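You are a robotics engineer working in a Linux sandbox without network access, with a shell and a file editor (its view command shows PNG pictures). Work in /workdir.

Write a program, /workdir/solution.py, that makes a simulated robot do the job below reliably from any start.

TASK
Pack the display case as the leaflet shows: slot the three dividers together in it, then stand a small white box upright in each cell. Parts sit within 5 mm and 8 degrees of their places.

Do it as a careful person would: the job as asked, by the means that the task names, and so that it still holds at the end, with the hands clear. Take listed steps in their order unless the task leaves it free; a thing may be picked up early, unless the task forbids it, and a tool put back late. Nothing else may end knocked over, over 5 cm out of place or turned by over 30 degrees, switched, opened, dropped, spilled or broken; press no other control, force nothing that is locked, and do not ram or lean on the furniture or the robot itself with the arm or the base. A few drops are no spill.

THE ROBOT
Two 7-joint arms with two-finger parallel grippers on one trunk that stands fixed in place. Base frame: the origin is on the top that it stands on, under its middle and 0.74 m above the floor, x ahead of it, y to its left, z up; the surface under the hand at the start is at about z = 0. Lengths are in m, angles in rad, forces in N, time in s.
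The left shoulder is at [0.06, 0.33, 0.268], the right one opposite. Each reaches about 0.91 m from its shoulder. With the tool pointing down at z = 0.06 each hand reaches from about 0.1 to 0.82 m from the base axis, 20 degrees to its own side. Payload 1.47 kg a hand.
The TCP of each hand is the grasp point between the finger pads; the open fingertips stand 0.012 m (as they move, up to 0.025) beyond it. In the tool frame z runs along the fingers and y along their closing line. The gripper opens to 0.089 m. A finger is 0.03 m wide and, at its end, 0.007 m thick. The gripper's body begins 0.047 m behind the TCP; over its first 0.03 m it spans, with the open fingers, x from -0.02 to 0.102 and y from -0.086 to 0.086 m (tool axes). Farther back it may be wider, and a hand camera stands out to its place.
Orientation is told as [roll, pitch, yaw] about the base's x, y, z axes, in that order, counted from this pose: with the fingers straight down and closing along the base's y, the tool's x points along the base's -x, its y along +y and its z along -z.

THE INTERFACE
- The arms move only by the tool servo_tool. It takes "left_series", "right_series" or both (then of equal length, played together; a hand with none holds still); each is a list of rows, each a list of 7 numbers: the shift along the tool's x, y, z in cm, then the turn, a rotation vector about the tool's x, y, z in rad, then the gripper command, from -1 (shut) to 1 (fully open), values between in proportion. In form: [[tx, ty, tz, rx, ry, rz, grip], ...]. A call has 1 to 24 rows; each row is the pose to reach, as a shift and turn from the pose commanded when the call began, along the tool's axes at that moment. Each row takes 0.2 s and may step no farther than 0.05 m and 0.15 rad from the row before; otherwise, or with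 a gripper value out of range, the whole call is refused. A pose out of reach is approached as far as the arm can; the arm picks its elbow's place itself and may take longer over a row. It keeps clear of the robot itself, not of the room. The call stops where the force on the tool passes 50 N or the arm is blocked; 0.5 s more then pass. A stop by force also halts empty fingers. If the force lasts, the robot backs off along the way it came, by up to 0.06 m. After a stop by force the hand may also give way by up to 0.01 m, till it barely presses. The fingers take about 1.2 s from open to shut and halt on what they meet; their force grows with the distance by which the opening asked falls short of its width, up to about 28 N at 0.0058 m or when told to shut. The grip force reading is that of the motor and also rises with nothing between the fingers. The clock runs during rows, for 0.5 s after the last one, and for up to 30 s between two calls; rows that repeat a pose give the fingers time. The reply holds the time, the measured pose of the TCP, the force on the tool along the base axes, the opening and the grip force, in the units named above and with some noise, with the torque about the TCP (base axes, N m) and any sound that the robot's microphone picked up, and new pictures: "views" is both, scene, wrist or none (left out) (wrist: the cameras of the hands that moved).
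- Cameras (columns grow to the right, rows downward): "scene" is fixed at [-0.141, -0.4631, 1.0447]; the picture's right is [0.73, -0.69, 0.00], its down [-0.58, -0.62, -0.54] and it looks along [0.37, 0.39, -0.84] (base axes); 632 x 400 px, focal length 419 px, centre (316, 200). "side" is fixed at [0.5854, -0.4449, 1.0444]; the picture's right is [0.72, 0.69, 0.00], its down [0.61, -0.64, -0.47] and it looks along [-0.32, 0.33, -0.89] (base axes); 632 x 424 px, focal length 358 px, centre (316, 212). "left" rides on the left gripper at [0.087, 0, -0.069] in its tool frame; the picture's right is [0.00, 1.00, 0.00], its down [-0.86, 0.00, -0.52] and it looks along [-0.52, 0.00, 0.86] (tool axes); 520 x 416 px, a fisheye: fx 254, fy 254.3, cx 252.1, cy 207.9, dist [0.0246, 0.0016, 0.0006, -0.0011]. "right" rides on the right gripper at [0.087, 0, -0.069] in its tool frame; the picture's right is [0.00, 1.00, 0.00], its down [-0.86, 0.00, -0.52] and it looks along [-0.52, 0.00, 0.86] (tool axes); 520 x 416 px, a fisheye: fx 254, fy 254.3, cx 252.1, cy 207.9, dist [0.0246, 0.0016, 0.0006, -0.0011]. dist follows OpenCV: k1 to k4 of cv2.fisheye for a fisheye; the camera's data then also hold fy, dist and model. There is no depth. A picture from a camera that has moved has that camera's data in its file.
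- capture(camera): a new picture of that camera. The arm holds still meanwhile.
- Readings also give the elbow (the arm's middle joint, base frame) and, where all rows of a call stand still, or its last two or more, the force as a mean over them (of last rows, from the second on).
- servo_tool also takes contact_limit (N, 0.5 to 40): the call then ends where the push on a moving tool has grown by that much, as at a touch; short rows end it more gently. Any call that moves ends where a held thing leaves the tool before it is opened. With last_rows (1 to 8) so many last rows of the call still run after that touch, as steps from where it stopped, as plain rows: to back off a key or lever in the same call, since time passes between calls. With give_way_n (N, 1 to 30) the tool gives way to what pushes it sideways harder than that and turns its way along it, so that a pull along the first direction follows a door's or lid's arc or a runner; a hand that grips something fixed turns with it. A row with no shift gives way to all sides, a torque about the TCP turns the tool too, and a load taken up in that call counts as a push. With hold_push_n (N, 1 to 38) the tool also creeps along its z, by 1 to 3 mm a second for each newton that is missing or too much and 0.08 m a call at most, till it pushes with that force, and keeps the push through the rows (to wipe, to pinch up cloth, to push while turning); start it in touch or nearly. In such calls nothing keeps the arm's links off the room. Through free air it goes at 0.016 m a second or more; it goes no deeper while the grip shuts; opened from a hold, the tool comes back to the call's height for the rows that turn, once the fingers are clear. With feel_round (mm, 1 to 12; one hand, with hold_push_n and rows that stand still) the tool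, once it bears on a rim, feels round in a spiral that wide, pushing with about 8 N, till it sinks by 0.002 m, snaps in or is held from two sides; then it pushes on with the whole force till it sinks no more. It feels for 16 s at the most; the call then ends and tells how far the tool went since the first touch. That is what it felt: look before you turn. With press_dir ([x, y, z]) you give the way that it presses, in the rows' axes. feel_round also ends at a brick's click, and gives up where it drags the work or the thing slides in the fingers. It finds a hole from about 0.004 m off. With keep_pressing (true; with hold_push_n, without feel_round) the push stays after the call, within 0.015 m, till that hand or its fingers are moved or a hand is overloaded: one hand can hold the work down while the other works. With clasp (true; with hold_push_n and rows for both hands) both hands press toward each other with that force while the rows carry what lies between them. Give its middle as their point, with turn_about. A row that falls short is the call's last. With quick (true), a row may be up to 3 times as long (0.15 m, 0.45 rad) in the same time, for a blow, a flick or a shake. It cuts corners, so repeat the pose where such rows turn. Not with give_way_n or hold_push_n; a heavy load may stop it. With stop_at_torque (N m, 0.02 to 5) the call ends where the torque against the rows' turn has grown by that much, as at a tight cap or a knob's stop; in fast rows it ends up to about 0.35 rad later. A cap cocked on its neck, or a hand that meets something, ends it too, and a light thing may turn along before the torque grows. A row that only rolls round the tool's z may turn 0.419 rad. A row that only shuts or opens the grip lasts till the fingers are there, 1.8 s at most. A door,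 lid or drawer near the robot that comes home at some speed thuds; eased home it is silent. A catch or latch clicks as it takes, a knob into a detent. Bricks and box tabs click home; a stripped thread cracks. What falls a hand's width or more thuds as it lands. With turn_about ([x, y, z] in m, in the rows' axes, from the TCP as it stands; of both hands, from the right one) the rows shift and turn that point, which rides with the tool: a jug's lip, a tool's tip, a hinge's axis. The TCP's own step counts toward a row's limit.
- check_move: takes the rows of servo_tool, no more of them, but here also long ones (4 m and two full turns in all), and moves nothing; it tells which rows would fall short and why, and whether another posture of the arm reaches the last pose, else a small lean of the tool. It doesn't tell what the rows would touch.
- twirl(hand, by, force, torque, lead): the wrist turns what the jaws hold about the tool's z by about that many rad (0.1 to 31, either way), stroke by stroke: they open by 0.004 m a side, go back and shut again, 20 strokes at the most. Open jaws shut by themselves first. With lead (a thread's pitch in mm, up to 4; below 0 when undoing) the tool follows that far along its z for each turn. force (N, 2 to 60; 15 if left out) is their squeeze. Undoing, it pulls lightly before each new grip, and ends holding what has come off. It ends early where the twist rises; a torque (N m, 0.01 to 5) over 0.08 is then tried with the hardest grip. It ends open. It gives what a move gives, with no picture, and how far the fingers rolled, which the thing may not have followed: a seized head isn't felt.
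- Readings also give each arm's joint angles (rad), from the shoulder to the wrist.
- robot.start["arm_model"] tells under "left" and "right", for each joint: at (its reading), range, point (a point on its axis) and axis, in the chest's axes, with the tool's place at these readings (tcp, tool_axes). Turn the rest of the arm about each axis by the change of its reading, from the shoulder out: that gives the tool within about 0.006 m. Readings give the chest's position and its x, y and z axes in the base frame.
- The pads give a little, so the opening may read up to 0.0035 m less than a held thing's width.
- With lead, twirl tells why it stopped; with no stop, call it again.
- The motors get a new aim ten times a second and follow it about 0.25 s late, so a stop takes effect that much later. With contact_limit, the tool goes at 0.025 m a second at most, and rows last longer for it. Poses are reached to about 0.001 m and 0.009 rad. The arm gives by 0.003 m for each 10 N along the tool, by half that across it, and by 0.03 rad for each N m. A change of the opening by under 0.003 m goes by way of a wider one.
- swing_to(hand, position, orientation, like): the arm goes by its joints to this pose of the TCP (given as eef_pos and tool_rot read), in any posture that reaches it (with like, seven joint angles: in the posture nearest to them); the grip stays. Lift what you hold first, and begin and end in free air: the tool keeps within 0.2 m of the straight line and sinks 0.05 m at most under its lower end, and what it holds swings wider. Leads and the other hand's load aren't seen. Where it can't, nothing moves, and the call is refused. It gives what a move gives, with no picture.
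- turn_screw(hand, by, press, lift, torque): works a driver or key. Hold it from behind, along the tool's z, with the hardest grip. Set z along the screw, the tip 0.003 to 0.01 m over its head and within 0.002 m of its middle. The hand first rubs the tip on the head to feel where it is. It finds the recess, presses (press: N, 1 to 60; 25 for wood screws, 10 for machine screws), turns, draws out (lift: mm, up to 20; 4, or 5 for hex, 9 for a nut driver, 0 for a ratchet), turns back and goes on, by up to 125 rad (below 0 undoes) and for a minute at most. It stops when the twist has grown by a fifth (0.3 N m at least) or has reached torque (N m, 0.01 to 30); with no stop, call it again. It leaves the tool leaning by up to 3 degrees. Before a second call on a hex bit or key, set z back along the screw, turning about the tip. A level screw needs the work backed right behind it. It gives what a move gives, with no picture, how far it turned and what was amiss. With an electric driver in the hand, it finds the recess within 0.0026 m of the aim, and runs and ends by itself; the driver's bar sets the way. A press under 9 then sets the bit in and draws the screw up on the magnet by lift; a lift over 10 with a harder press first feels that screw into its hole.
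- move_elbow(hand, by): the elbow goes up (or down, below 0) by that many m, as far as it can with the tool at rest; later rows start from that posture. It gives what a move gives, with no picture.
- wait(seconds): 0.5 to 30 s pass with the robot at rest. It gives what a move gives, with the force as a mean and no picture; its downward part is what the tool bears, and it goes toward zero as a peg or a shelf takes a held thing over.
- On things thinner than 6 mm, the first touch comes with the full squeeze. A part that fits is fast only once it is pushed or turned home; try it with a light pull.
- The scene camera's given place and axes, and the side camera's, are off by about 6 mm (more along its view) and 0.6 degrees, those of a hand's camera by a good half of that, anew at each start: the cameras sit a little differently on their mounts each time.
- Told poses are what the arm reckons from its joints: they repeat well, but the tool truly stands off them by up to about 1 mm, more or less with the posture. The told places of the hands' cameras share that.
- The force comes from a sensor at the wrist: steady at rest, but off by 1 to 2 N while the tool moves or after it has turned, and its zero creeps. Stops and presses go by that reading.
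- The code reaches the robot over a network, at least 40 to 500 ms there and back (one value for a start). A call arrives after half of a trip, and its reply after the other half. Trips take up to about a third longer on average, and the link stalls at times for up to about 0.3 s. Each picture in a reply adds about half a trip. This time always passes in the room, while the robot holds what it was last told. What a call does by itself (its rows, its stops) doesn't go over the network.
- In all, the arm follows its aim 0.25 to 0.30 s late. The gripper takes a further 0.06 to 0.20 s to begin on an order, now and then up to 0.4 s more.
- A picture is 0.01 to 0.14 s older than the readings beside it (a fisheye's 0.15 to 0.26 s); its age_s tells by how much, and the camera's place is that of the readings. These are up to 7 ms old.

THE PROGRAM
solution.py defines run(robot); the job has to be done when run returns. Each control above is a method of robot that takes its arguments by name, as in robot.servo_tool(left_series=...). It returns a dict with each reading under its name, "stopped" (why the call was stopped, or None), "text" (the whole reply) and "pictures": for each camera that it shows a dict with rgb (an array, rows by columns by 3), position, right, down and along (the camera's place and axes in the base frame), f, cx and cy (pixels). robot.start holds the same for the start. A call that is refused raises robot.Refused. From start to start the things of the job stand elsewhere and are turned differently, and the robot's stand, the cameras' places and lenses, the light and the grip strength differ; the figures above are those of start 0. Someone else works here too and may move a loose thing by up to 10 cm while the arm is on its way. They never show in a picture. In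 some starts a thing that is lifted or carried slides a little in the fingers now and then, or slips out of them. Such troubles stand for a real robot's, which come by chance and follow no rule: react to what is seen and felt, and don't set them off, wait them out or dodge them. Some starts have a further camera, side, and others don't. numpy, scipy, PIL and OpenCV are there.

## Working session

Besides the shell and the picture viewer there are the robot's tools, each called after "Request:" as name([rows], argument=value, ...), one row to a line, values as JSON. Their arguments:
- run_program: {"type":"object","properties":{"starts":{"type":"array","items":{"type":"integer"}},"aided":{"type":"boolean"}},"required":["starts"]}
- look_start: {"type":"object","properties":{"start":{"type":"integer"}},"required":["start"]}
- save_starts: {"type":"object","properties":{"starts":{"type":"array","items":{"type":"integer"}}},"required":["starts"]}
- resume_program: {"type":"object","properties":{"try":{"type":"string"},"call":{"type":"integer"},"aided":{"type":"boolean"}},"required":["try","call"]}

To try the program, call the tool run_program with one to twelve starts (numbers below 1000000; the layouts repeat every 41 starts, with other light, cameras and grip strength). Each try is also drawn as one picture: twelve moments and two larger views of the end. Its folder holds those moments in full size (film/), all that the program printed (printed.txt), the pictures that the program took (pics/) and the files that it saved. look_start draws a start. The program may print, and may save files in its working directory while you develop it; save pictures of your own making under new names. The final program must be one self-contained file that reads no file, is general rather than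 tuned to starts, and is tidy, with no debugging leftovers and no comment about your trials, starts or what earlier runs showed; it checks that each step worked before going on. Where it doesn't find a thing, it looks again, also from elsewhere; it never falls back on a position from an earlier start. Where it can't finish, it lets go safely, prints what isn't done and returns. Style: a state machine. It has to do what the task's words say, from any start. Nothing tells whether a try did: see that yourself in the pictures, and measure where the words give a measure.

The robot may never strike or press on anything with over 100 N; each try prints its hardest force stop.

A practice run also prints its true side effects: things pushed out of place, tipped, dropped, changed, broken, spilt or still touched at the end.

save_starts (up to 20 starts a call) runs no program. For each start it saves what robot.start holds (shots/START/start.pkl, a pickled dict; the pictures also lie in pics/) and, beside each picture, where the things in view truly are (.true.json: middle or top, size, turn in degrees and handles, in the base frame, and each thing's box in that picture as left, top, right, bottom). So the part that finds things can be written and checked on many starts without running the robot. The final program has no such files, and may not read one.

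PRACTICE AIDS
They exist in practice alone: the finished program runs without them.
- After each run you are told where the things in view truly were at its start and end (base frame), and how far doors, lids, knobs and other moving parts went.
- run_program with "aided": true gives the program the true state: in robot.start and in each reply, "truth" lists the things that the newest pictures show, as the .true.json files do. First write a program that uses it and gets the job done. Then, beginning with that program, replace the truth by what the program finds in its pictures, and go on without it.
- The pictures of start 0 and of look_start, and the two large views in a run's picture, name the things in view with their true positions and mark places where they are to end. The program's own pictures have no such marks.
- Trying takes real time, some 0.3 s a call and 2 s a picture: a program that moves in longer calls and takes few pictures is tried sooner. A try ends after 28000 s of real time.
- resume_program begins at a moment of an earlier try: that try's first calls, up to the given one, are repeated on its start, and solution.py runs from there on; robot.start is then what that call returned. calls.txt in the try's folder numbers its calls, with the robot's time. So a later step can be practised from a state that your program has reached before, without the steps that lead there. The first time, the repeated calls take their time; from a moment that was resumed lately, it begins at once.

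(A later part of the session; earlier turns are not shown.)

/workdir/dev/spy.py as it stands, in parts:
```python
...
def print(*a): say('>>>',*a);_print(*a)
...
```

Request:
run_program(starts=[183,184,185,186,187,188,189,190,191,192,193,194])

```text
start 183: the program ran to its end; ended at 1003 s after 523 calls; force stops 0; side effects: none; picture: runs/052_start183/film.png
truly, at the start (base frame, m): short divider middle [0.178, 0.518, 0.052], turned -68.0 degrees; long divider middle [0.235, 0.542, 0.052], turned -68.0 degrees; long divider middle [0.293, 0.565, 0.052], turned -68.0 degrees; small white box middle [0.106, 0.131, 0.058], turned 15.0 degrees; small white box middle [0.092, -0.087, 0.058], turned -93.0 degrees; small white box middle [0.265, -0.058, 0.058], turned 106.0 degrees; small white box middle [0.365, -0.218, 0.058], turned -64.0 degrees; small white box middle [0.526, 0.051, 0.058], turned -79.0 degrees; small white box middle [0.525, -0.176, 0.058], turned -62.0 degrees; leaflet middle [0.566, 0.385, 0.133], turned -77.0 degrees; divider stand middle [0.235, 0.542, 0.015], turned -68.0 degrees; display case middle [0.285, 0.25, 0.04], turned -90.0 degrees
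truly, at the end (base frame, m): short divider middle [0.286, 0.25, 0.047], turned -180.0 degrees; long divider middle [0.314, 0.25, 0.047], turned -90.0 degrees; long divider middle [0.257, 0.25, 0.047], turned -90.0 degrees; small white box middle [0.228, 0.191, 0.061], turned -90.0 degrees; small white box middle [0.287, 0.31, 0.061], turned 90.0 degrees; small white box middle [0.228, 0.31, 0.061], turned 90.0 degrees; small white box middle [0.343, 0.19, 0.061], turned 90.0 degrees; small white box middle [0.343, 0.311, 0.061], turned -90.0 degrees; small white box middle [0.285, 0.189, 0.061], turned 90.0 degrees
The case is packed.

start 184: the program ran to its end; ended at 779 s after 506 calls; force stops 0; side effects: none; picture: runs/052_start184/film.png
truly, at the start (base frame, m): short divider middle [0.182, 0.538, 0.052], turned -76.0 degrees; long divider middle [0.242, 0.553, 0.052], turned -76.0 degrees; long divider middle [0.303, 0.568, 0.052], turned -76.0 degrees; small white box middle [0.177, 0.038, 0.058], turned -145.0 degrees; small white box middle [0.107, -0.133, 0.058], turned 56.0 degrees; small white box middle [0.338, -0.004, 0.058], turned -95.0 degrees; small white box middle [0.306, -0.195, 0.058], turned -119.0 degrees; small white box middle [0.49, -0.012, 0.058], turned -16.0 degrees; small white box middle [0.437, -0.212, 0.058], turned 68.0 degrees; leaflet middle [0.555, 0.302, 0.133], turned -81.0 degrees; divider stand middle [0.242, 0.553, 0.015], turned -76.0 degrees; display case middle [0.285, 0.25, 0.04], turned -90.0 degrees
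truly, at the end (base frame, m): short divider middle [0.285, 0.251, 0.047], turned 180.0 degrees; long divider middle [0.314, 0.25, 0.047], turned -90.0 degrees; long divider middle [0.256, 0.251, 0.047], turned 90.0 degrees; small white box middle [0.342, 0.19, 0.061], turned -90.0 degrees; small white box middle [0.342, 0.311, 0.061], turned 90.0 degrees; small white box middle [0.286, 0.311, 0.061], turned -89.0 degrees; small white box middle [0.285, 0.19, 0.061], turned -90.0 degrees; small white box middle [0.228, 0.311, 0.061], turned -90.0 degrees; small white box middle [0.228, 0.19, 0.061], turned 90.0 degrees
The case is packed.

start 185: the program ran to its end; ended at 771 s after 514 calls; force stops 0; side effects: none; picture: runs/052_start185/film.png
truly, at the start (base frame, m): short divider middle [0.318, 0.604, 0.052], turned -101.0 degrees; long divider middle [0.379, 0.592, 0.052], turned -101.0 degrees; long divider middle [0.44, 0.581, 0.052], turned -101.0 degrees; small white box middle [0.079, 0.119, 0.058], turned -5.0 degrees; small white box middle [0.114, -0.145, 0.058], turned -44.0 degrees; small white box middle [0.253, -0.024, 0.058], turned 161.0 degrees; small white box middle [0.385, -0.009, 0.058], turned 64.0 degrees; small white box middle [0.45, 0.277, 0.058], turned -84.0 degrees; small white box middle [0.437, -0.18, 0.058], turned -68.0 degrees; leaflet middle [0.607, 0.284, 0.133], turned -92.0 degrees; display case middle [0.285, 0.25, 0.04], turned -90.0 degrees; divider stand middle [0.379, 0.592, 0.015], turned -101.0 degrees; marker pen middle [0.62, -0.32, 0.009], turned -25.0 degrees
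truly, at the end (base frame, m): short divider middle [0.286, 0.251, 0.047], turned -180.0 degrees; long divider middle [0.314, 0.252, 0.047], turned -90.0 degrees; long divider middle [0.257, 0.252, 0.047], turned 90.0 degrees; small white box middle [0.342, 0.19, 0.061], turned 90.0 degrees; small white box middle [0.228, 0.313, 0.061], turned -90.0 degrees; small white box middle [0.285, 0.189, 0.061], turned -89.0 degrees; small white box middle [0.285, 0.311, 0.061], turned -91.0 degrees; small white box middle [0.342, 0.313, 0.061], turned -90.0 degrees; small white box middle [0.228, 0.189, 0.061], turned 90.0 degrees
The case is packed.

start 186: the program ran to its end; ended at 879 s after 497 calls; force stops 0; side effects: none; picture: runs/052_start186/film.png
truly, at the start (base frame, m): short divider middle [0.229, 0.377, 0.052], turned -63.0 degrees; long divider middle [0.285, 0.405, 0.052], turned -63.0 degrees; long divider middle [0.34, 0.434, 0.052], turned -63.0 degrees; small white box middle [0.354, -0.014, 0.058], turned 86.0 degrees; small white box middle [0.206, -0.301, 0.058], turned -50.0 degrees; small white box middle [0.275, -0.154, 0.058], turned 40.0 degrees; small white box middle [0.471, -0.335, 0.058], turned -146.0 degrees; small white box middle [0.449, -0.189, 0.058], turned -74.0 degrees; small white box middle [0.043, -0.158, 0.058], turned -170.0 degrees; leaflet middle [0.532, 0.116, 0.133], turned -89.0 degrees; display case middle [0.185, 0.1, 0.04], turned -90.0 degrees; divider stand middle [0.285, 0.405, 0.015], turned -63.0 degrees
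truly, at the end (base frame, m): short divider middle [0.185, 0.099, 0.047], turned 0.0 degrees; long divider middle [0.157, 0.099, 0.047], turned -90.0 degrees; long divider middle [0.214, 0.099, 0.047], turned -90.0 degrees; small white box middle [0.128, 0.04, 0.061], turned 90.0 degrees; small white box middle [0.184, 0.037, 0.061], turned 90.0 degrees; small white box middle [0.185, 0.161, 0.061], turned 90.0 degrees; small white box middle [0.242, 0.039, 0.061], turned -90.0 degrees; small white box middle [0.129, 0.162, 0.061], turned -90.0 degrees; small white box middle [0.242, 0.161, 0.061], turned -90.0 degrees
The case is packed.

start 187: the program ran to its end; ended at 762 s after 509 calls; force stops 0; side effects: none; picture: runs/052_start187/film.png
truly, at the start (base frame, m): short divider middle [0.161, 0.588, 0.052], turned -115.0 degrees; long divider middle [0.217, 0.563, 0.052], turned -115.0 degrees; long divider middle [0.273, 0.537, 0.052], turned -115.0 degrees; small white box middle [0.116, 0.041, 0.058], turned -76.0 degrees; small white box middle [0.2, -0.174, 0.058], turned 161.0 degrees; small white box middle [0.447, 0.191, 0.058], turned -105.0 degrees; small white box middle [0.328, -0.185, 0.058], turned -86.0 degrees; small white box middle [0.314, -0.022, 0.058], turned -68.0 degrees; small white box middle [0.544, -0.029, 0.058], turned 79.0 degrees; leaflet middle [0.605, 0.302, 0.133], turned -90.0 degrees; display case middle [0.285, 0.25, 0.04], turned -90.0 degrees; divider stand middle [0.217, 0.563, 0.015], turned -115.0 degrees
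truly, at the end (base frame, m): short divider middle [0.284, 0.25, 0.047], turned 180.0 degrees; long divider middle [0.313, 0.25, 0.047], turned -90.0 degrees; long divider middle [0.256, 0.25, 0.047], turned 90.0 degrees; small white box middle [0.285, 0.19, 0.061], turned -90.0 degrees; small white box middle [0.342, 0.312, 0.061], turned 90.0 degrees; small white box middle [0.284, 0.309, 0.061], turned 90.0 degrees; small white box middle [0.227, 0.311, 0.061], turned 90.0 degrees; small white box middle [0.229, 0.19, 0.061], turned -90.0 degrees; small white box middle [0.343, 0.19, 0.061], turned 90.0 degrees
The case is packed.

start 188: the program ran to its end; ended at 907 s after 573 calls; force stops 0; side effects: none; picture: runs/052_start188/film.png
truly, at the start (base frame, m): short divider middle [0.258, 0.35, 0.052], turned -116.0 degrees; long divider middle [0.314, 0.323, 0.052], turned -116.0 degrees; long divider middle [0.37, 0.296, 0.052], turned -116.0 degrees; small white box middle [0.103, -0.209, 0.058], turned 13.0 degrees; small white box middle [0.214, -0.485, 0.058], turned 57.0 degrees; small white box middle [0.3, -0.249, 0.058], turned 156.0 degrees; small white box middle [0.351, -0.425, 0.058], turned -90.0 degrees; small white box middle [0.438, -0.251, 0.058], turned -125.0 degrees; small white box middle [0.514, -0.408, 0.058], turned 35.0 degrees; leaflet middle [0.611, 0.038, 0.133], turned -91.0 degrees; display case middle [0.285, 0.0, 0.04], turned -90.0 degrees
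truly, at the end (base frame, m): short divider middle [0.286, 0.0, 0.047], turned -180.0 degrees; long divider middle [0.314, 0.0, 0.047], turned 90.0 degrees; long divider middle [0.257, 0.001, 0.047], turned -90.0 degrees; small white box middle [0.287, -0.062, 0.061], turned 90.0 degrees; small white box middle [0.287, 0.061, 0.061], turned -89.0 degrees; small white box middle [0.23, 0.062, 0.061], turned -90.0 degrees; small white box middle [0.23, -0.062, 0.061], turned 90.0 degrees; small white box middle [0.343, -0.061, 0.061], turned -90.0 degrees; small white box middle [0.342, 0.062, 0.061], turned 90.0 degrees
Setback: the long divider is not in the fingers, which stand 0 mm apart
The case is packed.

start 189: the program ran to its end; ended at 822 s after 531 calls; force stops 0; side effects: none; picture: runs/052_start189/film.png
truly, at the start (base frame, m): short divider middle [0.281, 0.581, 0.052], turned -121.0 degrees; long divider middle [0.334, 0.549, 0.052], turned -121.0 degrees; long divider middle [0.387, 0.517, 0.052], turned -121.0 degrees; small white box middle [0.148, -0.021, 0.058], turned 19.0 degrees; small white box middle [0.327, -0.094, 0.058], turned -2.0 degrees; small white box middle [0.383, 0.02, 0.058], turned -93.0 degrees; small white box middle [0.078, -0.14, 0.058], turned -93.0 degrees; small white box middle [0.284, -0.19, 0.058], turned 6.0 degrees; small white box middle [0.475, -0.198, 0.058], turned -36.0 degrees; display case middle [0.285, 0.25, 0.04], turned -90.0 degrees; divider stand middle [0.334, 0.549, 0.015], turned -121.0 degrees; leaflet middle [0.636, 0.309, 0.133], turned -90.0 degrees
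truly, at the end (base frame, m): short divider middle [0.285, 0.25, 0.047], turned -180.0 degrees; long divider middle [0.313, 0.25, 0.047], turned -90.0 degrees; long divider middle [0.256, 0.25, 0.047], turned 90.0 degrees; small white box middle [0.341, 0.312, 0.061], turned 90.0 degrees; small white box middle [0.284, 0.313, 0.061], turned 90.0 degrees; small white box middle [0.286, 0.19, 0.061], turned -90.0 degrees; small white box middle [0.227, 0.311, 0.061], turned 90.0 degrees; small white box middle [0.228, 0.19, 0.061], turned 90.0 degrees; small white box middle [0.342, 0.19, 0.061], turned 90.0 degrees
Setback: the box is not in the fingers, which stand 0 mm apart
The case is packed.

start 190: the program ran to its end; ended at 715 s after 491 calls; force stops 0; side effects: none; picture: runs/052_start190/film.png
truly, at the start (base frame, m): short divider middle [0.286, 0.517, 0.052], turned -97.0 degrees; long divider middle [0.348, 0.51, 0.052], turned -97.0 degrees; long divider middle [0.41, 0.502, 0.052], turned -97.0 degrees; small white box middle [0.206, -0.006, 0.058], turned 104.0 degrees; small white box middle [0.079, -0.18, 0.058], turned -154.0 degrees; small white box middle [0.428, 0.138, 0.058], turned 97.0 degrees; small white box middle [0.271, -0.228, 0.058], turned 95.0 degrees; small white box middle [0.319, -0.021, 0.058], turned -57.0 degrees; small white box middle [0.509, -0.138, 0.058], turned -13.0 degrees; leaflet middle [0.578, 0.327, 0.133], turned -92.0 degrees; divider stand middle [0.348, 0.51, 0.015], turned -97.0 degrees; display case middle [0.285, 0.25, 0.04], turned -90.0 degrees
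truly, at the end (base frame, m): short divider middle [0.286, 0.25, 0.047], turned -180.0 degrees; long divider middle [0.314, 0.25, 0.047], turned -90.0 degrees; long divider middle [0.257, 0.25, 0.047], turned 90.0 degrees; small white box middle [0.343, 0.311, 0.061], turned 90.0 degrees; small white box middle [0.342, 0.188, 0.061], turned -90.0 degrees; small white box middle [0.285, 0.311, 0.061], turned -90.0 degrees; small white box middle [0.286, 0.189, 0.061], turned 90.0 degrees; small white box middle [0.229, 0.311, 0.061], turned -90.0 degrees; small white box middle [0.229, 0.189, 0.061], turned 90.0 degrees
The case is packed.

start 191: the program ran to its end; ended at 942 s after 609 calls; force stops 0; side effects: none; picture: runs/052_start191/film.png
truly, at the start (base frame, m): short divider middle [0.335, 0.198, 0.052], turned -102.0 degrees; long divider middle [0.395, 0.185, 0.052], turned -102.0 degrees; long divider middle [0.456, 0.173, 0.052], turned -102.0 degrees; small white box middle [0.121, -0.448, 0.058], turned -156.0 degrees; small white box middle [0.146, -0.642, 0.058], turned 9.0 degrees; small white box middle [0.295, -0.383, 0.058], turned 9.0 degrees; small white box middle [0.302, -0.551, 0.058], turned -88.0 degrees; small white box middle [0.442, -0.303, 0.058], turned 57.0 degrees; small white box middle [0.473, -0.457, 0.058], turned -56.0 degrees; leaflet middle [0.619, -0.127, 0.133], turned -89.0 degrees; display case middle [0.285, -0.15, 0.04], turned -90.0 degrees; divider stand middle [0.395, 0.185, 0.015], turned -102.0 degrees
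truly, at the end (base frame, m): short divider middle [0.286, -0.149, 0.047], turned 180.0 degrees; long divider middle [0.314, -0.149, 0.047], turned -90.0 degrees; long divider middle [0.258, -0.149, 0.047], turned -90.0 degrees; small white box middle [0.286, -0.21, 0.061], turned -90.0 degrees; small white box middle [0.286, -0.088, 0.061], turned -90.0 degrees; small white box middle [0.228, -0.088, 0.061], turned 90.0 degrees; small white box middle [0.342, -0.211, 0.061], turned -90.0 degrees; small white box middle [0.229, -0.21, 0.061], turned 90.0 degrees; small white box middle [0.343, -0.088, 0.061], turned 90.0 degrees
Setback: the short divider is not in the fingers, which stand 0 mm apart
Setback: the box is not in the fingers, which stand 0 mm apart
The case is packed.

start 192: the program ran to its end; ended at 739 s after 480 calls; force stops 0; side effects: none; picture: runs/052_start192/film.png
truly, at the start (base frame, m): short divider middle [0.186, 0.097, 0.052], turned -67.0 degrees; long divider middle [0.243, 0.121, 0.052], turned -67.0 degrees; long divider middle [0.3, 0.145, 0.052], turned -67.0 degrees; small white box middle [0.09, -0.496, 0.058], turned -70.0 degrees; small white box middle [0.161, -0.707, 0.058], turned -67.0 degrees; small white box middle [0.254, -0.53, 0.058], turned 92.0 degrees; small white box middle [0.317, -0.666, 0.058], turned -95.0 degrees; small white box middle [0.426, -0.457, 0.058], turned 2.0 degrees; small white box middle [0.478, -0.577, 0.058], turned 58.0 degrees; leaflet middle [0.625, -0.178, 0.133], turned -89.0 degrees; display case middle [0.285, -0.25, 0.04], turned -90.0 degrees; divider stand middle [0.243, 0.121, 0.015], turned -67.0 degrees
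truly, at the end (base frame, m): short divider middle [0.285, -0.25, 0.047], turned 180.0 degrees; long divider middle [0.314, -0.249, 0.047], turned -90.0 degrees; long divider middle [0.256, -0.25, 0.047], turned -90.0 degrees; small white box middle [0.228, -0.311, 0.061], turned 90.0 degrees; small white box middle [0.285, -0.312, 0.061], turned -90.0 degrees; small white box middle [0.228, -0.188, 0.061], turned -90.0 degrees; small white box middle [0.342, -0.188, 0.061], turned 90.0 degrees; small white box middle [0.285, -0.188, 0.061], turned 90.0 degrees; small white box middle [0.342, -0.311, 0.061], turned 90.0 degrees
The case is packed.

start 193: the program ran to its end; ended at 901 s after 529 calls; force stops 0; side effects: none; picture: runs/052_start193/film.png
truly, at the start (base frame, m): short divider middle [0.205, 0.033, 0.052], turned -73.0 degrees; long divider middle [0.264, 0.052, 0.052], turned -73.0 degrees; long divider middle [0.324, 0.07, 0.052], turned -73.0 degrees; small white box middle [0.09, -0.459, 0.058], turned -175.0 degrees; small white box middle [0.106, -0.568, 0.058], turned 93.0 degrees; small white box middle [0.34, -0.496, 0.058], turned 36.0 degrees; small white box middle [0.213, -0.603, 0.058], turned -117.0 degrees; small white box middle [0.507, -0.561, 0.058], turned 27.0 degrees; small white box middle [0.317, -0.737, 0.058], turned -162.0 degrees; leaflet middle [0.57, -0.159, 0.133], turned -101.0 degrees; divider stand middle [0.264, 0.052, 0.015], turned -73.0 degrees; display case middle [0.285, -0.25, 0.04], turned -90.0 degrees
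truly, at the end (base frame, m): short divider middle [0.286, -0.249, 0.047], turned 180.0 degrees; long divider middle [0.315, -0.249, 0.047], turned -89.0 degrees; long divider middle [0.258, -0.249, 0.047], turned -90.0 degrees; small white box middle [0.285, -0.308, 0.061], turned -90.0 degrees; small white box middle [0.342, -0.188, 0.061], turned -90.0 degrees; small white box middle [0.286, -0.189, 0.061], turned -89.0 degrees; small white box middle [0.229, -0.188, 0.061], turned 90.0 degrees; small white box middle [0.343, -0.311, 0.061], turned 90.0 degrees; small white box middle [0.229, -0.312, 0.061], turned -90.0 degrees
Setback: the short divider is not where it was
The case is packed.

start 194: the program ran to its end; ended at 760 s after 527 calls; force stops 0; side effects: none; picture: runs/052_start194/film.png
truly, at the start (base frame, m): short divider middle [0.163, 0.473, 0.052], turned -79.0 degrees; long divider middle [0.224, 0.485, 0.052], turned -79.0 degrees; long divider middle [0.285, 0.498, 0.052], turned -79.0 degrees; small white box middle [0.298, -0.106, 0.058], turned -164.0 degrees; small white box middle [0.202, -0.271, 0.058], turned -104.0 degrees; small white box middle [0.13, -0.012, 0.058], turned 90.0 degrees; small white box middle [0.308, -0.249, 0.058], turned -70.0 degrees; small white box middle [0.468, -0.068, 0.058], turned -22.0 degrees; small white box middle [0.446, -0.254, 0.058], turned 171.0 degrees; leaflet middle [0.576, 0.241, 0.133], turned -77.0 degrees; display case middle [0.285, 0.15, 0.04], turned -90.0 degrees; divider stand middle [0.224, 0.485, 0.015], turned -79.0 degrees
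truly, at the end (base frame, m): short divider middle [0.285, 0.15, 0.047], turned -180.0 degrees; long divider middle [0.257, 0.15, 0.047], turned 89.0 degrees; long divider middle [0.313, 0.15, 0.047], turned -90.0 degrees; small white box middle [0.285, 0.211, 0.061], turned -90.0 degrees; small white box middle [0.285, 0.09, 0.061], turned -90.0 degrees; small white box middle [0.341, 0.211, 0.061], turned 90.0 degrees; small white box middle [0.228, 0.09, 0.061], turned 90.0 degrees; small white box middle [0.23, 0.21, 0.061], turned 90.0 degrees; small white box middle [0.342, 0.091, 0.061], turned -90.0 degrees
The case is packed.
```

```bash
cd /workdir; ls runs/052_start183/film | tail -5; python -c "
from PIL import Image
print(Image.open('runs/052_start183/film.png').size)"; grep -il "force" runs/052_start183/*.txt; tail -3 runs/052_start183/printed.txt
```

```text
07_450s.png
08_623s.png
09_812s.png
10_901s.png
11_1003s.png
(1280, 1000)
The case is packed.
```

View /workdir/runs/052_start191/film.png

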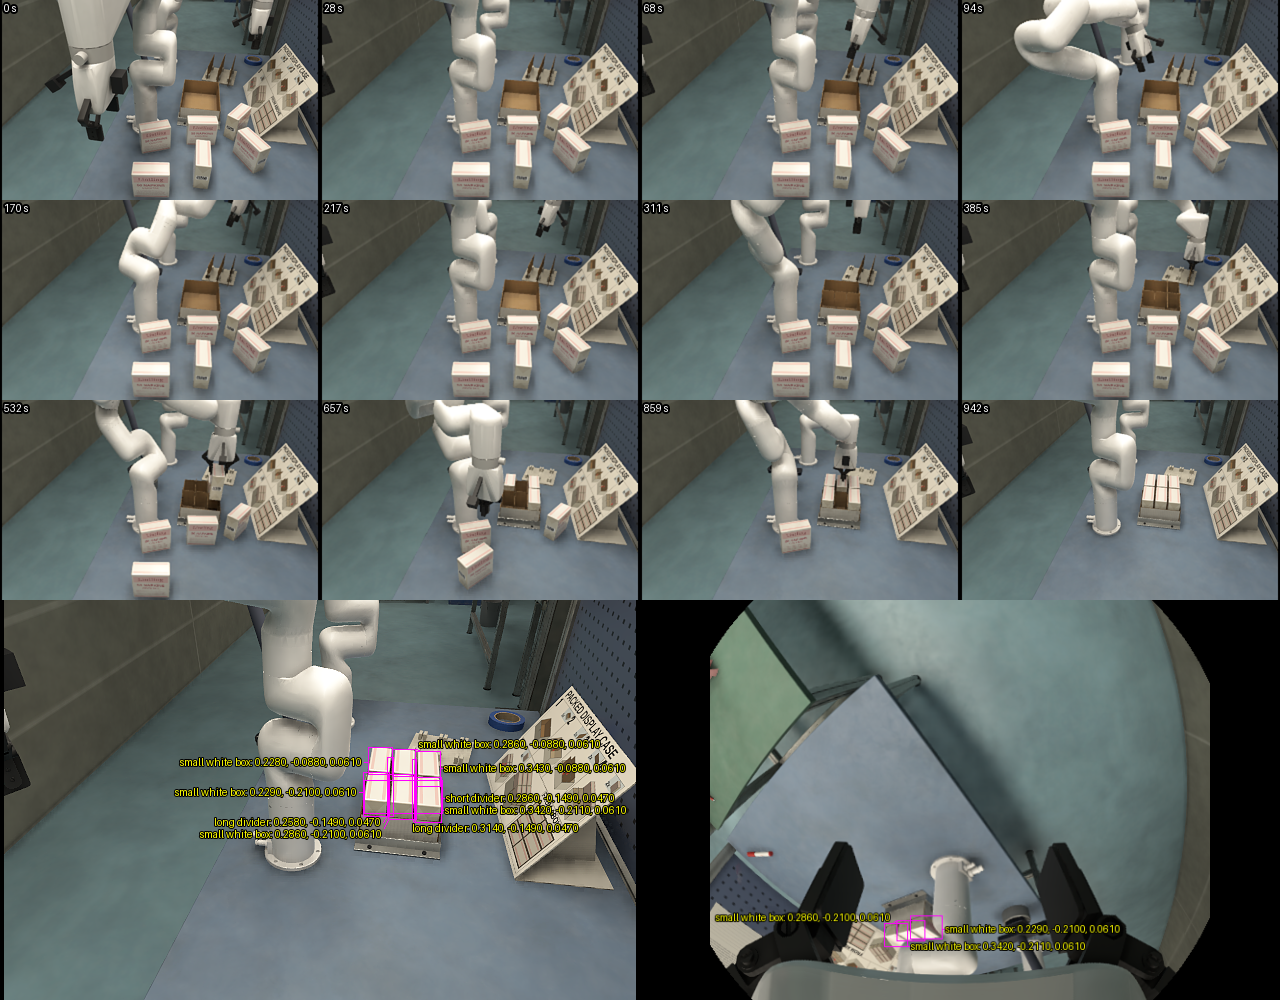

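```bash
cd /workdir; python - <<'E'
import cv2,glob,numpy as np
ims=[]
for d in sorted(glob.glob('runs/052_*')):
    f=cv2.imread(d+'/film.png')[600:,:640];m=(f[...,0]>220)&(f[...,2]>220)&(f[...,1]<60);y,x=[int(np.median(v)) for v in np.nonzero(m)]
    e=cv2.imread(sorted(glob.glob(d+'/film/*.png'))[-1]);e=cv2.copyMakeBorder(e,90,90,90,90,0);c=cv2.resize(e[y+10:y+170,x+6:x+166],(380,380),interpolation=cv2.INTER_CUBIC)
    cv2.putText(c,d[-3:],(5,20),0,.7,(0,255,255),2);ims.append(c)
cv2.imwrite('v/end052.png',np.vstack([np.hstack(ims[k:k+4]) for k in(0,4,8)]))
E
```

```text
(no output)
```

View /workdir/v/end052.png

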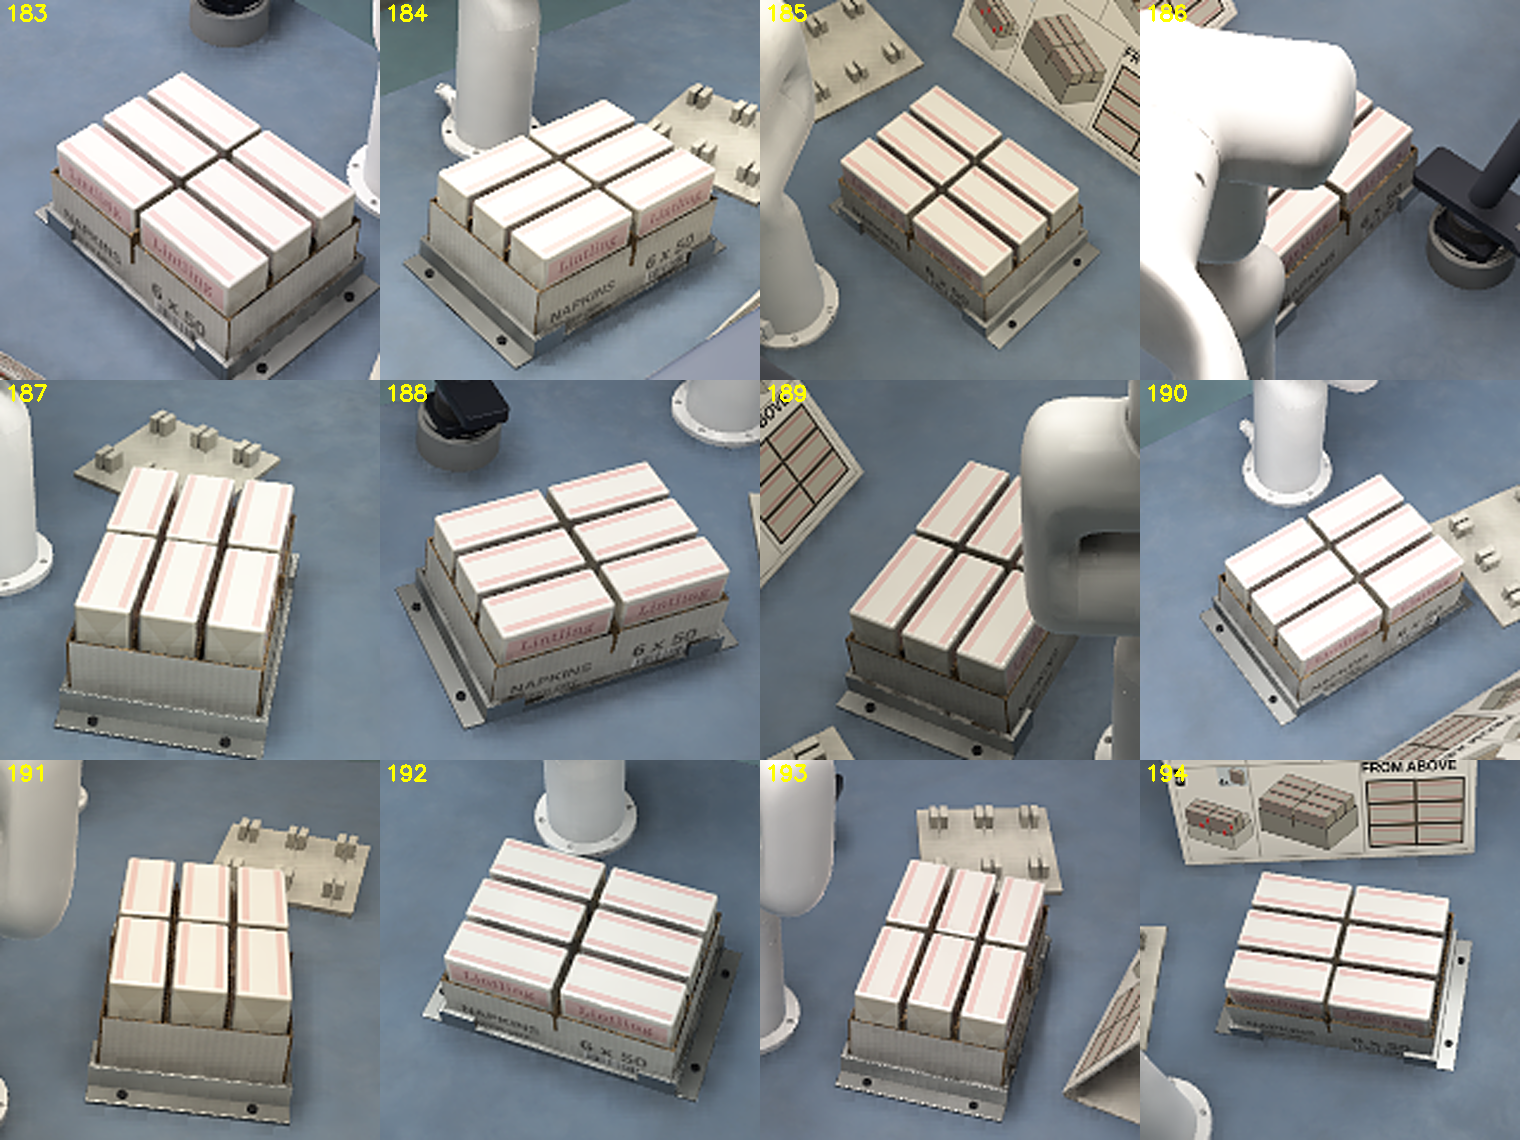

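```bash
cd /workdir; python - <<'E'
import cv2,glob,numpy as np
ims=[cv2.imread(sorted(glob.glob(f'runs/052_start{s}/pics/*.png'))[-1]) for s in(186,189)]
cv2.imwrite('v/end052b.png',np.hstack(ims))
E
ls runs/052_start186/pics | tail -2; cmp solution.py dev/bak12/solution_052.py && echo same
```

```text
542_right.json
542_right.png
same
```

View /workdir/v/end052b.png

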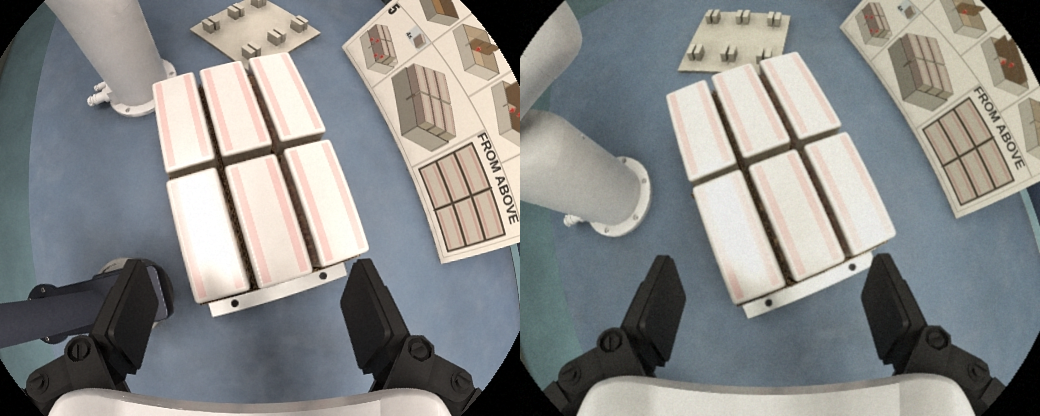

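Request:
run_program(starts=[195,196,197,198,199,200,201,202,203,204,205,206])

```text
start 195: the program ran to its end; ended at 786 s after 492 calls; force stops 0; side effects: none; picture: runs/053_start195/film.png
truly, at the start (base frame, m): short divider middle [0.267, 0.45, 0.052], turned -90.0 degrees; long divider middle [0.329, 0.449, 0.052], turned -90.0 degrees; long divider middle [0.391, 0.449, 0.052], turned -90.0 degrees; small white box middle [0.144, -0.062, 0.058], turned 77.0 degrees; small white box middle [0.212, -0.218, 0.058], turned 17.0 degrees; small white box middle [0.398, -0.078, 0.058], turned -169.0 degrees; small white box middle [0.347, -0.23, 0.058], turned 57.0 degrees; small white box middle [0.491, -0.242, 0.058], turned -76.0 degrees; small white box middle [0.448, 0.077, 0.058], turned 99.0 degrees; leaflet middle [0.617, 0.143, 0.133], turned -93.0 degrees; display case middle [0.285, 0.15, 0.04], turned -90.0 degrees; divider stand middle [0.329, 0.449, 0.015], turned -90.0 degrees
truly, at the end (base frame, m): short divider middle [0.287, 0.151, 0.047], turned 180.0 degrees; long divider middle [0.316, 0.151, 0.047], turned -90.0 degrees; long divider middle [0.258, 0.151, 0.047], turned -90.0 degrees; small white box middle [0.227, 0.09, 0.061], turned 90.0 degrees; small white box middle [0.287, 0.211, 0.061], turned 90.0 degrees; small white box middle [0.286, 0.089, 0.061], turned -89.0 degrees; small white box middle [0.343, 0.09, 0.061], turned 90.0 degrees; small white box middle [0.228, 0.212, 0.061], turned 90.0 degrees; small white box middle [0.344, 0.212, 0.061], turned 90.0 degrees
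The case is packed.

start 196: the program ran to its end; ended at 828 s after 520 calls; force stops 0; side effects: none; picture: runs/053_start196/film.png
truly, at the start (base frame, m): short divider middle [0.321, 0.465, 0.052], turned -83.0 degrees; long divider middle [0.383, 0.473, 0.052], turned -83.0 degrees; long divider middle [0.444, 0.481, 0.052], turned -83.0 degrees; small white box middle [0.127, 0.129, 0.058], turned -107.0 degrees; small white box middle [0.153, -0.119, 0.058], turned -115.0 degrees; small white box middle [0.463, 0.146, 0.058], turned -91.0 degrees; small white box middle [0.428, -0.124, 0.058], turned -105.0 degrees; small white box middle [0.288, -0.13, 0.058], turned 68.0 degrees; small white box middle [0.379, -0.301, 0.058], turned -35.0 degrees; display case middle [0.285, 0.15, 0.04], turned -90.0 degrees; leaflet middle [0.619, 0.17, 0.133], turned -90.0 degrees; divider stand middle [0.383, 0.473, 0.015], turned -83.0 degrees
truly, at the end (base frame, m): short divider middle [0.286, 0.151, 0.047], turned 0.0 degrees; long divider middle [0.314, 0.151, 0.047], turned -89.0 degrees; long divider middle [0.257, 0.151, 0.047], turned -90.0 degrees; small white box middle [0.343, 0.09, 0.061], turned -90.0 degrees; small white box middle [0.229, 0.091, 0.061], turned -90.0 degrees; small white box middle [0.286, 0.213, 0.061], turned -90.0 degrees; small white box middle [0.341, 0.213, 0.061], turned -90.0 degrees; small white box middle [0.229, 0.213, 0.061], turned 90.0 degrees; small white box middle [0.286, 0.089, 0.061], turned 91.0 degrees
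The case is packed.

start 197: the program ran to its end; ended at 729 s after 492 calls; force stops 0; side effects: none; picture: runs/053_start197/film.png
truly, at the start (base frame, m): short divider middle [0.157, 0.484, 0.052], turned -66.0 degrees; long divider middle [0.214, 0.508, 0.052], turned -66.0 degrees; long divider middle [0.271, 0.533, 0.052], turned -66.0 degrees; small white box middle [0.184, -0.147, 0.058], turned 79.0 degrees; small white box middle [0.21, -0.305, 0.058], turned -167.0 degrees; small white box middle [0.223, -0.039, 0.058], turned 1.0 degrees; small white box middle [0.361, -0.241, 0.058], turned -93.0 degrees; small white box middle [0.368, -0.106, 0.058], turned 97.0 degrees; small white box middle [0.557, -0.229, 0.058], turned 37.0 degrees; leaflet middle [0.53, 0.122, 0.133], turned -88.0 degrees; display case middle [0.285, 0.15, 0.04], turned -90.0 degrees; marker pen middle [0.62, -0.42, 0.009], turned -25.0 degrees; divider stand middle [0.214, 0.508, 0.015], turned -66.0 degrees
truly, at the end (base frame, m): short divider middle [0.285, 0.151, 0.047], turned -180.0 degrees; long divider middle [0.256, 0.151, 0.047], turned 90.0 degrees; long divider middle [0.313, 0.15, 0.047], turned -90.0 degrees; small white box middle [0.343, 0.211, 0.061], turned 90.0 degrees; small white box middle [0.286, 0.089, 0.061], turned -90.0 degrees; small white box middle [0.229, 0.212, 0.061], turned 90.0 degrees; small white box middle [0.285, 0.211, 0.061], turned 90.0 degrees; small white box middle [0.228, 0.09, 0.061], turned 90.0 degrees; small white box middle [0.342, 0.09, 0.061], turned 90.0 degrees
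The case is packed.

start 198: the program ran to its end; ended at 815 s after 502 calls; force stops 0; side effects: none; picture: runs/053_start198/film.png
truly, at the start (base frame, m): short divider middle [0.173, 0.5, 0.052], turned -82.0 degrees; long divider middle [0.235, 0.509, 0.052], turned -82.0 degrees; long divider middle [0.296, 0.517, 0.052], turned -82.0 degrees; small white box middle [0.13, 0.093, 0.058], turned 102.0 degrees; small white box middle [0.25, -0.072, 0.058], turned -80.0 degrees; small white box middle [0.342, 0.036, 0.058], turned -81.0 degrees; small white box middle [0.453, -0.217, 0.058], turned 171.0 degrees; small white box middle [0.093, -0.095, 0.058], turned 75.0 degrees; small white box middle [0.554, -0.078, 0.058], turned -155.0 degrees; leaflet middle [0.535, 0.391, 0.133], turned -89.0 degrees; display case middle [0.285, 0.25, 0.04], turned -90.0 degrees; divider stand middle [0.235, 0.509, 0.015], turned -82.0 degrees
truly, at the end (base frame, m): short divider middle [0.286, 0.251, 0.047], turned 180.0 degrees; long divider middle [0.314, 0.25, 0.047], turned -90.0 degrees; long divider middle [0.257, 0.251, 0.047], turned 90.0 degrees; small white box middle [0.342, 0.312, 0.061], turned 90.0 degrees; small white box middle [0.285, 0.19, 0.061], turned -90.0 degrees; small white box middle [0.229, 0.312, 0.061], turned -90.0 degrees; small white box middle [0.229, 0.19, 0.061], turned -90.0 degrees; small white box middle [0.285, 0.312, 0.061], turned -90.0 degrees; small white box middle [0.343, 0.19, 0.061], turned -90.0 degrees
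The case is packed.

start 199: the program ran to its end; ended at 831 s after 526 calls; force stops 0; side effects: none; picture: runs/053_start199/film.png
truly, at the start (base frame, m): short divider middle [0.207, 0.086, 0.052], turned -85.0 degrees; long divider middle [0.269, 0.091, 0.052], turned -85.0 degrees; long divider middle [0.331, 0.097, 0.052], turned -85.0 degrees; small white box middle [0.534, -0.582, 0.058], turned 106.0 degrees; small white box middle [0.122, -0.495, 0.058], turned 4.0 degrees; small white box middle [0.328, -0.502, 0.058], turned 158.0 degrees; small white box middle [0.304, -0.679, 0.058], turned -142.0 degrees; small white box middle [0.47, -0.372, 0.058], turned 85.0 degrees; small white box middle [0.132, -0.716, 0.058], turned -140.0 degrees; leaflet middle [0.635, -0.194, 0.133], turned -91.0 degrees; divider stand middle [0.269, 0.091, 0.015], turned -85.0 degrees; display case middle [0.285, -0.25, 0.04], turned -90.0 degrees
truly, at the end (base frame, m): short divider middle [0.286, -0.249, 0.047], turned 0.0 degrees; long divider middle [0.314, -0.249, 0.047], turned -90.0 degrees; long divider middle [0.257, -0.249, 0.047], turned -90.0 degrees; small white box middle [0.342, -0.188, 0.061], turned -89.0 degrees; small white box middle [0.229, -0.311, 0.061], turned 90.0 degrees; small white box middle [0.286, -0.188, 0.061], turned -90.0 degrees; small white box middle [0.286, -0.312, 0.061], turned 90.0 degrees; small white box middle [0.343, -0.31, 0.061], turned -90.0 degrees; small white box middle [0.228, -0.188, 0.061], turned 90.0 degrees
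Setback: the box is not in the fingers, which stand 0 mm apart
The case is packed.

start 200: the program ran to its end; ended at 738 s after 504 calls; force stops 0; side effects: none; picture: runs/053_start200/film.png
truly, at the start (base frame, m): short divider middle [0.166, 0.532, 0.052], turned -58.0 degrees; long divider middle [0.219, 0.565, 0.052], turned -58.0 degrees; long divider middle [0.271, 0.598, 0.052], turned -58.0 degrees; small white box middle [0.121, 0.007, 0.058], turned 135.0 degrees; small white box middle [0.153, -0.149, 0.058], turned 119.0 degrees; small white box middle [0.438, 0.255, 0.058], turned 121.0 degrees; small white box middle [0.302, -0.128, 0.058], turned -132.0 degrees; small white box middle [0.421, 0.029, 0.058], turned -40.0 degrees; small white box middle [0.614, -0.063, 0.058], turned -50.0 degrees; leaflet middle [0.622, 0.293, 0.133], turned -91.0 degrees; display case middle [0.285, 0.25, 0.04], turned -90.0 degrees; divider stand middle [0.219, 0.565, 0.015], turned -58.0 degrees
truly, at the end (base frame, m): short divider middle [0.285, 0.25, 0.047], turned -180.0 degrees; long divider middle [0.313, 0.25, 0.047], turned -90.0 degrees; long divider middle [0.256, 0.25, 0.047], turned -90.0 degrees; small white box middle [0.226, 0.189, 0.061], turned 90.0 degrees; small white box middle [0.227, 0.311, 0.061], turned 90.0 degrees; small white box middle [0.341, 0.312, 0.061], turned 90.0 degrees; small white box middle [0.285, 0.31, 0.061], turned 91.0 degrees; small white box middle [0.343, 0.19, 0.061], turned 90.0 degrees; small white box middle [0.284, 0.191, 0.061], turned 90.0 degrees
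The case is packed.

start 201: the program ran to its end; ended at 875 s after 557 calls; force stops 0; side effects: none; picture: runs/053_start201/film.png
truly, at the start (base frame, m): short divider middle [0.181, 0.532, 0.052], turned -95.0 degrees; long divider middle [0.243, 0.526, 0.052], turned -95.0 degrees; long divider middle [0.304, 0.521, 0.052], turned -95.0 degrees; small white box middle [0.156, -0.022, 0.058], turned 18.0 degrees; small white box middle [0.162, -0.171, 0.058], turned -127.0 degrees; small white box middle [0.309, -0.019, 0.058], turned -158.0 degrees; small white box middle [0.294, -0.267, 0.058], turned -164.0 degrees; small white box middle [0.507, -0.037, 0.058], turned 4.0 degrees; small white box middle [0.422, -0.221, 0.058], turned -105.0 degrees; leaflet middle [0.57, 0.35, 0.133], turned -80.0 degrees; display case middle [0.285, 0.25, 0.04], turned -90.0 degrees; divider stand middle [0.243, 0.526, 0.015], turned -95.0 degrees
truly, at the end (base frame, m): short divider middle [0.285, 0.251, 0.047], turned 180.0 degrees; long divider middle [0.313, 0.251, 0.047], turned -89.0 degrees; long divider middle [0.256, 0.252, 0.047], turned 90.0 degrees; small white box middle [0.342, 0.313, 0.061], turned 90.0 degrees; small white box middle [0.284, 0.191, 0.061], turned 92.0 degrees; small white box middle [0.227, 0.313, 0.061], turned -90.0 degrees; small white box middle [0.283, 0.312, 0.061], turned 91.0 degrees; small white box middle [0.342, 0.19, 0.061], turned 90.0 degrees; small white box middle [0.229, 0.19, 0.061], turned -90.0 degrees
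Setback: the box is not in the fingers, which stand 0 mm apart
The case is packed.

start 202: the program ran to its end; ended at 831 s after 534 calls; force stops 0; side effects: none; picture: runs/053_start202/film.png
truly, at the start (base frame, m): short divider middle [0.206, 0.545, 0.052], turned -72.0 degrees; long divider middle [0.265, 0.564, 0.052], turned -72.0 degrees; long divider middle [0.324, 0.583, 0.052], turned -72.0 degrees; small white box middle [0.175, 0.02, 0.058], turned 169.0 degrees; small white box middle [0.102, -0.173, 0.058], turned 164.0 degrees; small white box middle [0.456, -0.014, 0.058], turned -167.0 degrees; small white box middle [0.384, -0.154, 0.058], turned 109.0 degrees; small white box middle [0.448, 0.3, 0.058], turned 17.0 degrees; small white box middle [0.131, -0.061, 0.058], turned 4.0 degrees; divider stand middle [0.265, 0.564, 0.015], turned -72.0 degrees; leaflet middle [0.63, 0.283, 0.133], turned -91.0 degrees; display case middle [0.285, 0.25, 0.04], turned -90.0 degrees
truly, at the end (base frame, m): short divider middle [0.286, 0.25, 0.047], turned 180.0 degrees; long divider middle [0.314, 0.249, 0.047], turned -90.0 degrees; long divider middle [0.257, 0.25, 0.047], turned -90.0 degrees; small white box middle [0.285, 0.311, 0.061], turned -90.0 degrees; small white box middle [0.286, 0.19, 0.061], turned 90.0 degrees; small white box middle [0.342, 0.191, 0.061], turned -90.0 degrees; small white box middle [0.228, 0.312, 0.061], turned 90.0 degrees; small white box middle [0.342, 0.312, 0.061], turned 90.0 degrees; small white box middle [0.229, 0.19, 0.061], turned -90.0 degrees
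Setback: the box is not in the fingers, which stand 0 mm apart
The case is packed.

start 203: the program ran to its end; ended at 772 s after 499 calls; force stops 0; side effects: none; picture: runs/053_start203/film.png
truly, at the start (base frame, m): short divider middle [0.182, 0.478, 0.052], turned -73.0 degrees; long divider middle [0.241, 0.496, 0.052], turned -73.0 degrees; long divider middle [0.301, 0.514, 0.052], turned -73.0 degrees; small white box middle [0.22, -0.059, 0.058], turned -144.0 degrees; small white box middle [0.485, -0.148, 0.058], turned -136.0 degrees; small white box middle [0.163, -0.204, 0.058], turned -118.0 degrees; small white box middle [0.336, -0.169, 0.058], turned -105.0 degrees; small white box middle [0.434, -0.001, 0.058], turned 106.0 degrees; small white box middle [0.43, -0.336, 0.058], turned -37.0 degrees; leaflet middle [0.602, 0.218, 0.133], turned -87.0 degrees; display case middle [0.285, 0.15, 0.04], turned -90.0 degrees; divider stand middle [0.241, 0.496, 0.015], turned -73.0 degrees
truly, at the end (base frame, m): short divider middle [0.286, 0.151, 0.047], turned -180.0 degrees; long divider middle [0.314, 0.15, 0.047], turned 90.0 degrees; long divider middle [0.257, 0.15, 0.047], turned -90.0 degrees; small white box middle [0.342, 0.212, 0.061], turned -90.0 degrees; small white box middle [0.229, 0.09, 0.061], turned -90.0 degrees; small white box middle [0.286, 0.089, 0.061], turned -90.0 degrees; small white box middle [0.287, 0.211, 0.061], turned -90.0 degrees; small white box middle [0.228, 0.212, 0.061], turned 90.0 degrees; small white box middle [0.343, 0.089, 0.061], turned 90.0 degrees
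The case is packed.

start 204: the program ran to its end; ended at 1469 s after 933 calls; force stops 0; side effects: none; picture: runs/053_start204/film.png
truly, at the start (base frame, m): short divider middle [0.134, 0.571, 0.052], turned -60.0 degrees; long divider middle [0.187, 0.603, 0.052], turned -60.0 degrees; long divider middle [0.241, 0.634, 0.052], turned -60.0 degrees; small white box middle [0.176, 0.048, 0.058], turned 119.0 degrees; small white box middle [0.262, -0.143, 0.058], turned 143.0 degrees; small white box middle [0.291, 0.031, 0.058], turned -85.0 degrees; small white box middle [0.476, 0.042, 0.058], turned -69.0 degrees; small white box middle [0.444, 0.202, 0.058], turned 117.0 degrees; small white box middle [0.392, -0.162, 0.058], turned 119.0 degrees; divider stand middle [0.187, 0.603, 0.015], turned -60.0 degrees; display case middle [0.285, 0.25, 0.04], turned -90.0 degrees; leaflet middle [0.62, 0.356, 0.133], turned -87.0 degrees
truly, at the end (base frame, m): short divider middle [0.284, 0.249, 0.047], turned -180.0 degrees; long divider middle [0.313, 0.249, 0.047], turned 90.0 degrees; long divider middle [0.256, 0.249, 0.047], turned 91.0 degrees; small white box middle [0.341, 0.309, 0.061], turned 90.0 degrees; small white box middle [0.283, 0.309, 0.061], turned 91.0 degrees; small white box middle [0.227, 0.31, 0.061], turned -90.0 degrees; small white box middle [0.284, 0.187, 0.061], turned -90.0 degrees; small white box middle [0.342, 0.188, 0.061], turned 90.0 degrees; small white box middle [0.229, 0.189, 0.061], turned -90.0 degrees
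Setback: the long divider is not in the fingers, which stand 0 mm apart
Setback: the near long divider does not go in
Setback: the box is not in the fingers, which stand 0 mm apart
The case is packed.

start 205: the program ran to its end; ended at 781 s after 516 calls; force stops 0; side effects: none; picture: runs/053_start205/film.png
truly, at the start (base frame, m): short divider middle [0.191, 0.439, 0.052], turned -96.0 degrees; long divider middle [0.252, 0.433, 0.052], turned -96.0 degrees; long divider middle [0.314, 0.427, 0.052], turned -96.0 degrees; small white box middle [0.408, 0.034, 0.058], turned 77.0 degrees; small white box middle [0.057, -0.206, 0.058], turned 139.0 degrees; small white box middle [0.195, -0.149, 0.058], turned -129.0 degrees; small white box middle [0.331, -0.174, 0.058], turned -156.0 degrees; small white box middle [0.4, 0.186, 0.058], turned -96.0 degrees; small white box middle [0.564, -0.308, 0.058], turned -113.0 degrees; leaflet middle [0.581, 0.136, 0.133], turned -90.0 degrees; marker pen middle [0.57, -0.47, 0.009], turned -25.0 degrees; display case middle [0.235, 0.1, 0.04], turned -90.0 degrees; divider stand middle [0.252, 0.433, 0.015], turned -96.0 degrees
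truly, at the end (base frame, m): short divider middle [0.236, 0.101, 0.047], turned -180.0 degrees; long divider middle [0.207, 0.102, 0.047], turned 90.0 degrees; long divider middle [0.264, 0.102, 0.047], turned -90.0 degrees; small white box middle [0.292, 0.039, 0.061], turned 90.0 degrees; small white box middle [0.236, 0.039, 0.061], turned 89.0 degrees; small white box middle [0.177, 0.04, 0.061], turned -90.0 degrees; small white box middle [0.179, 0.161, 0.061], turned -90.0 degrees; small white box middle [0.236, 0.162, 0.061], turned -90.0 degrees; small white box middle [0.293, 0.162, 0.061], turned -90.0 degrees
The case is packed.

start 206: the program ran to its end; ended at 726 s after 492 calls; force stops 0; side effects: none; picture: runs/053_start206/film.png
truly, at the start (base frame, m): short divider middle [0.246, 0.586, 0.052], turned -103.0 degrees; long divider middle [0.306, 0.573, 0.052], turned -103.0 degrees; long divider middle [0.366, 0.559, 0.052], turned -103.0 degrees; small white box middle [0.162, 0.007, 0.058], turned -18.0 degrees; small white box middle [0.107, -0.162, 0.058], turned 16.0 degrees; small white box middle [0.325, -0.009, 0.058], turned -70.0 degrees; small white box middle [0.319, -0.225, 0.058], turned 82.0 degrees; small white box middle [0.442, 0.128, 0.058], turned -85.0 degrees; small white box middle [0.435, -0.09, 0.058], turned -70.0 degrees; leaflet middle [0.605, 0.224, 0.133], turned -92.0 degrees; display case middle [0.285, 0.25, 0.04], turned -90.0 degrees; divider stand middle [0.306, 0.573, 0.015], turned -103.0 degrees
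truly, at the end (base frame, m): short divider middle [0.285, 0.25, 0.047], turned -180.0 degrees; long divider middle [0.313, 0.251, 0.047], turned -90.0 degrees; long divider middle [0.257, 0.25, 0.047], turned 90.0 degrees; small white box middle [0.227, 0.311, 0.061], turned -90.0 degrees; small white box middle [0.342, 0.312, 0.061], turned 90.0 degrees; small white box middle [0.285, 0.313, 0.061], turned 91.0 degrees; small white box middle [0.286, 0.19, 0.061], turned 90.0 degrees; small white box middle [0.342, 0.189, 0.061], turned -90.0 degrees; small white box middle [0.227, 0.19, 0.061], turned 90.0 degrees
The case is packed.
```

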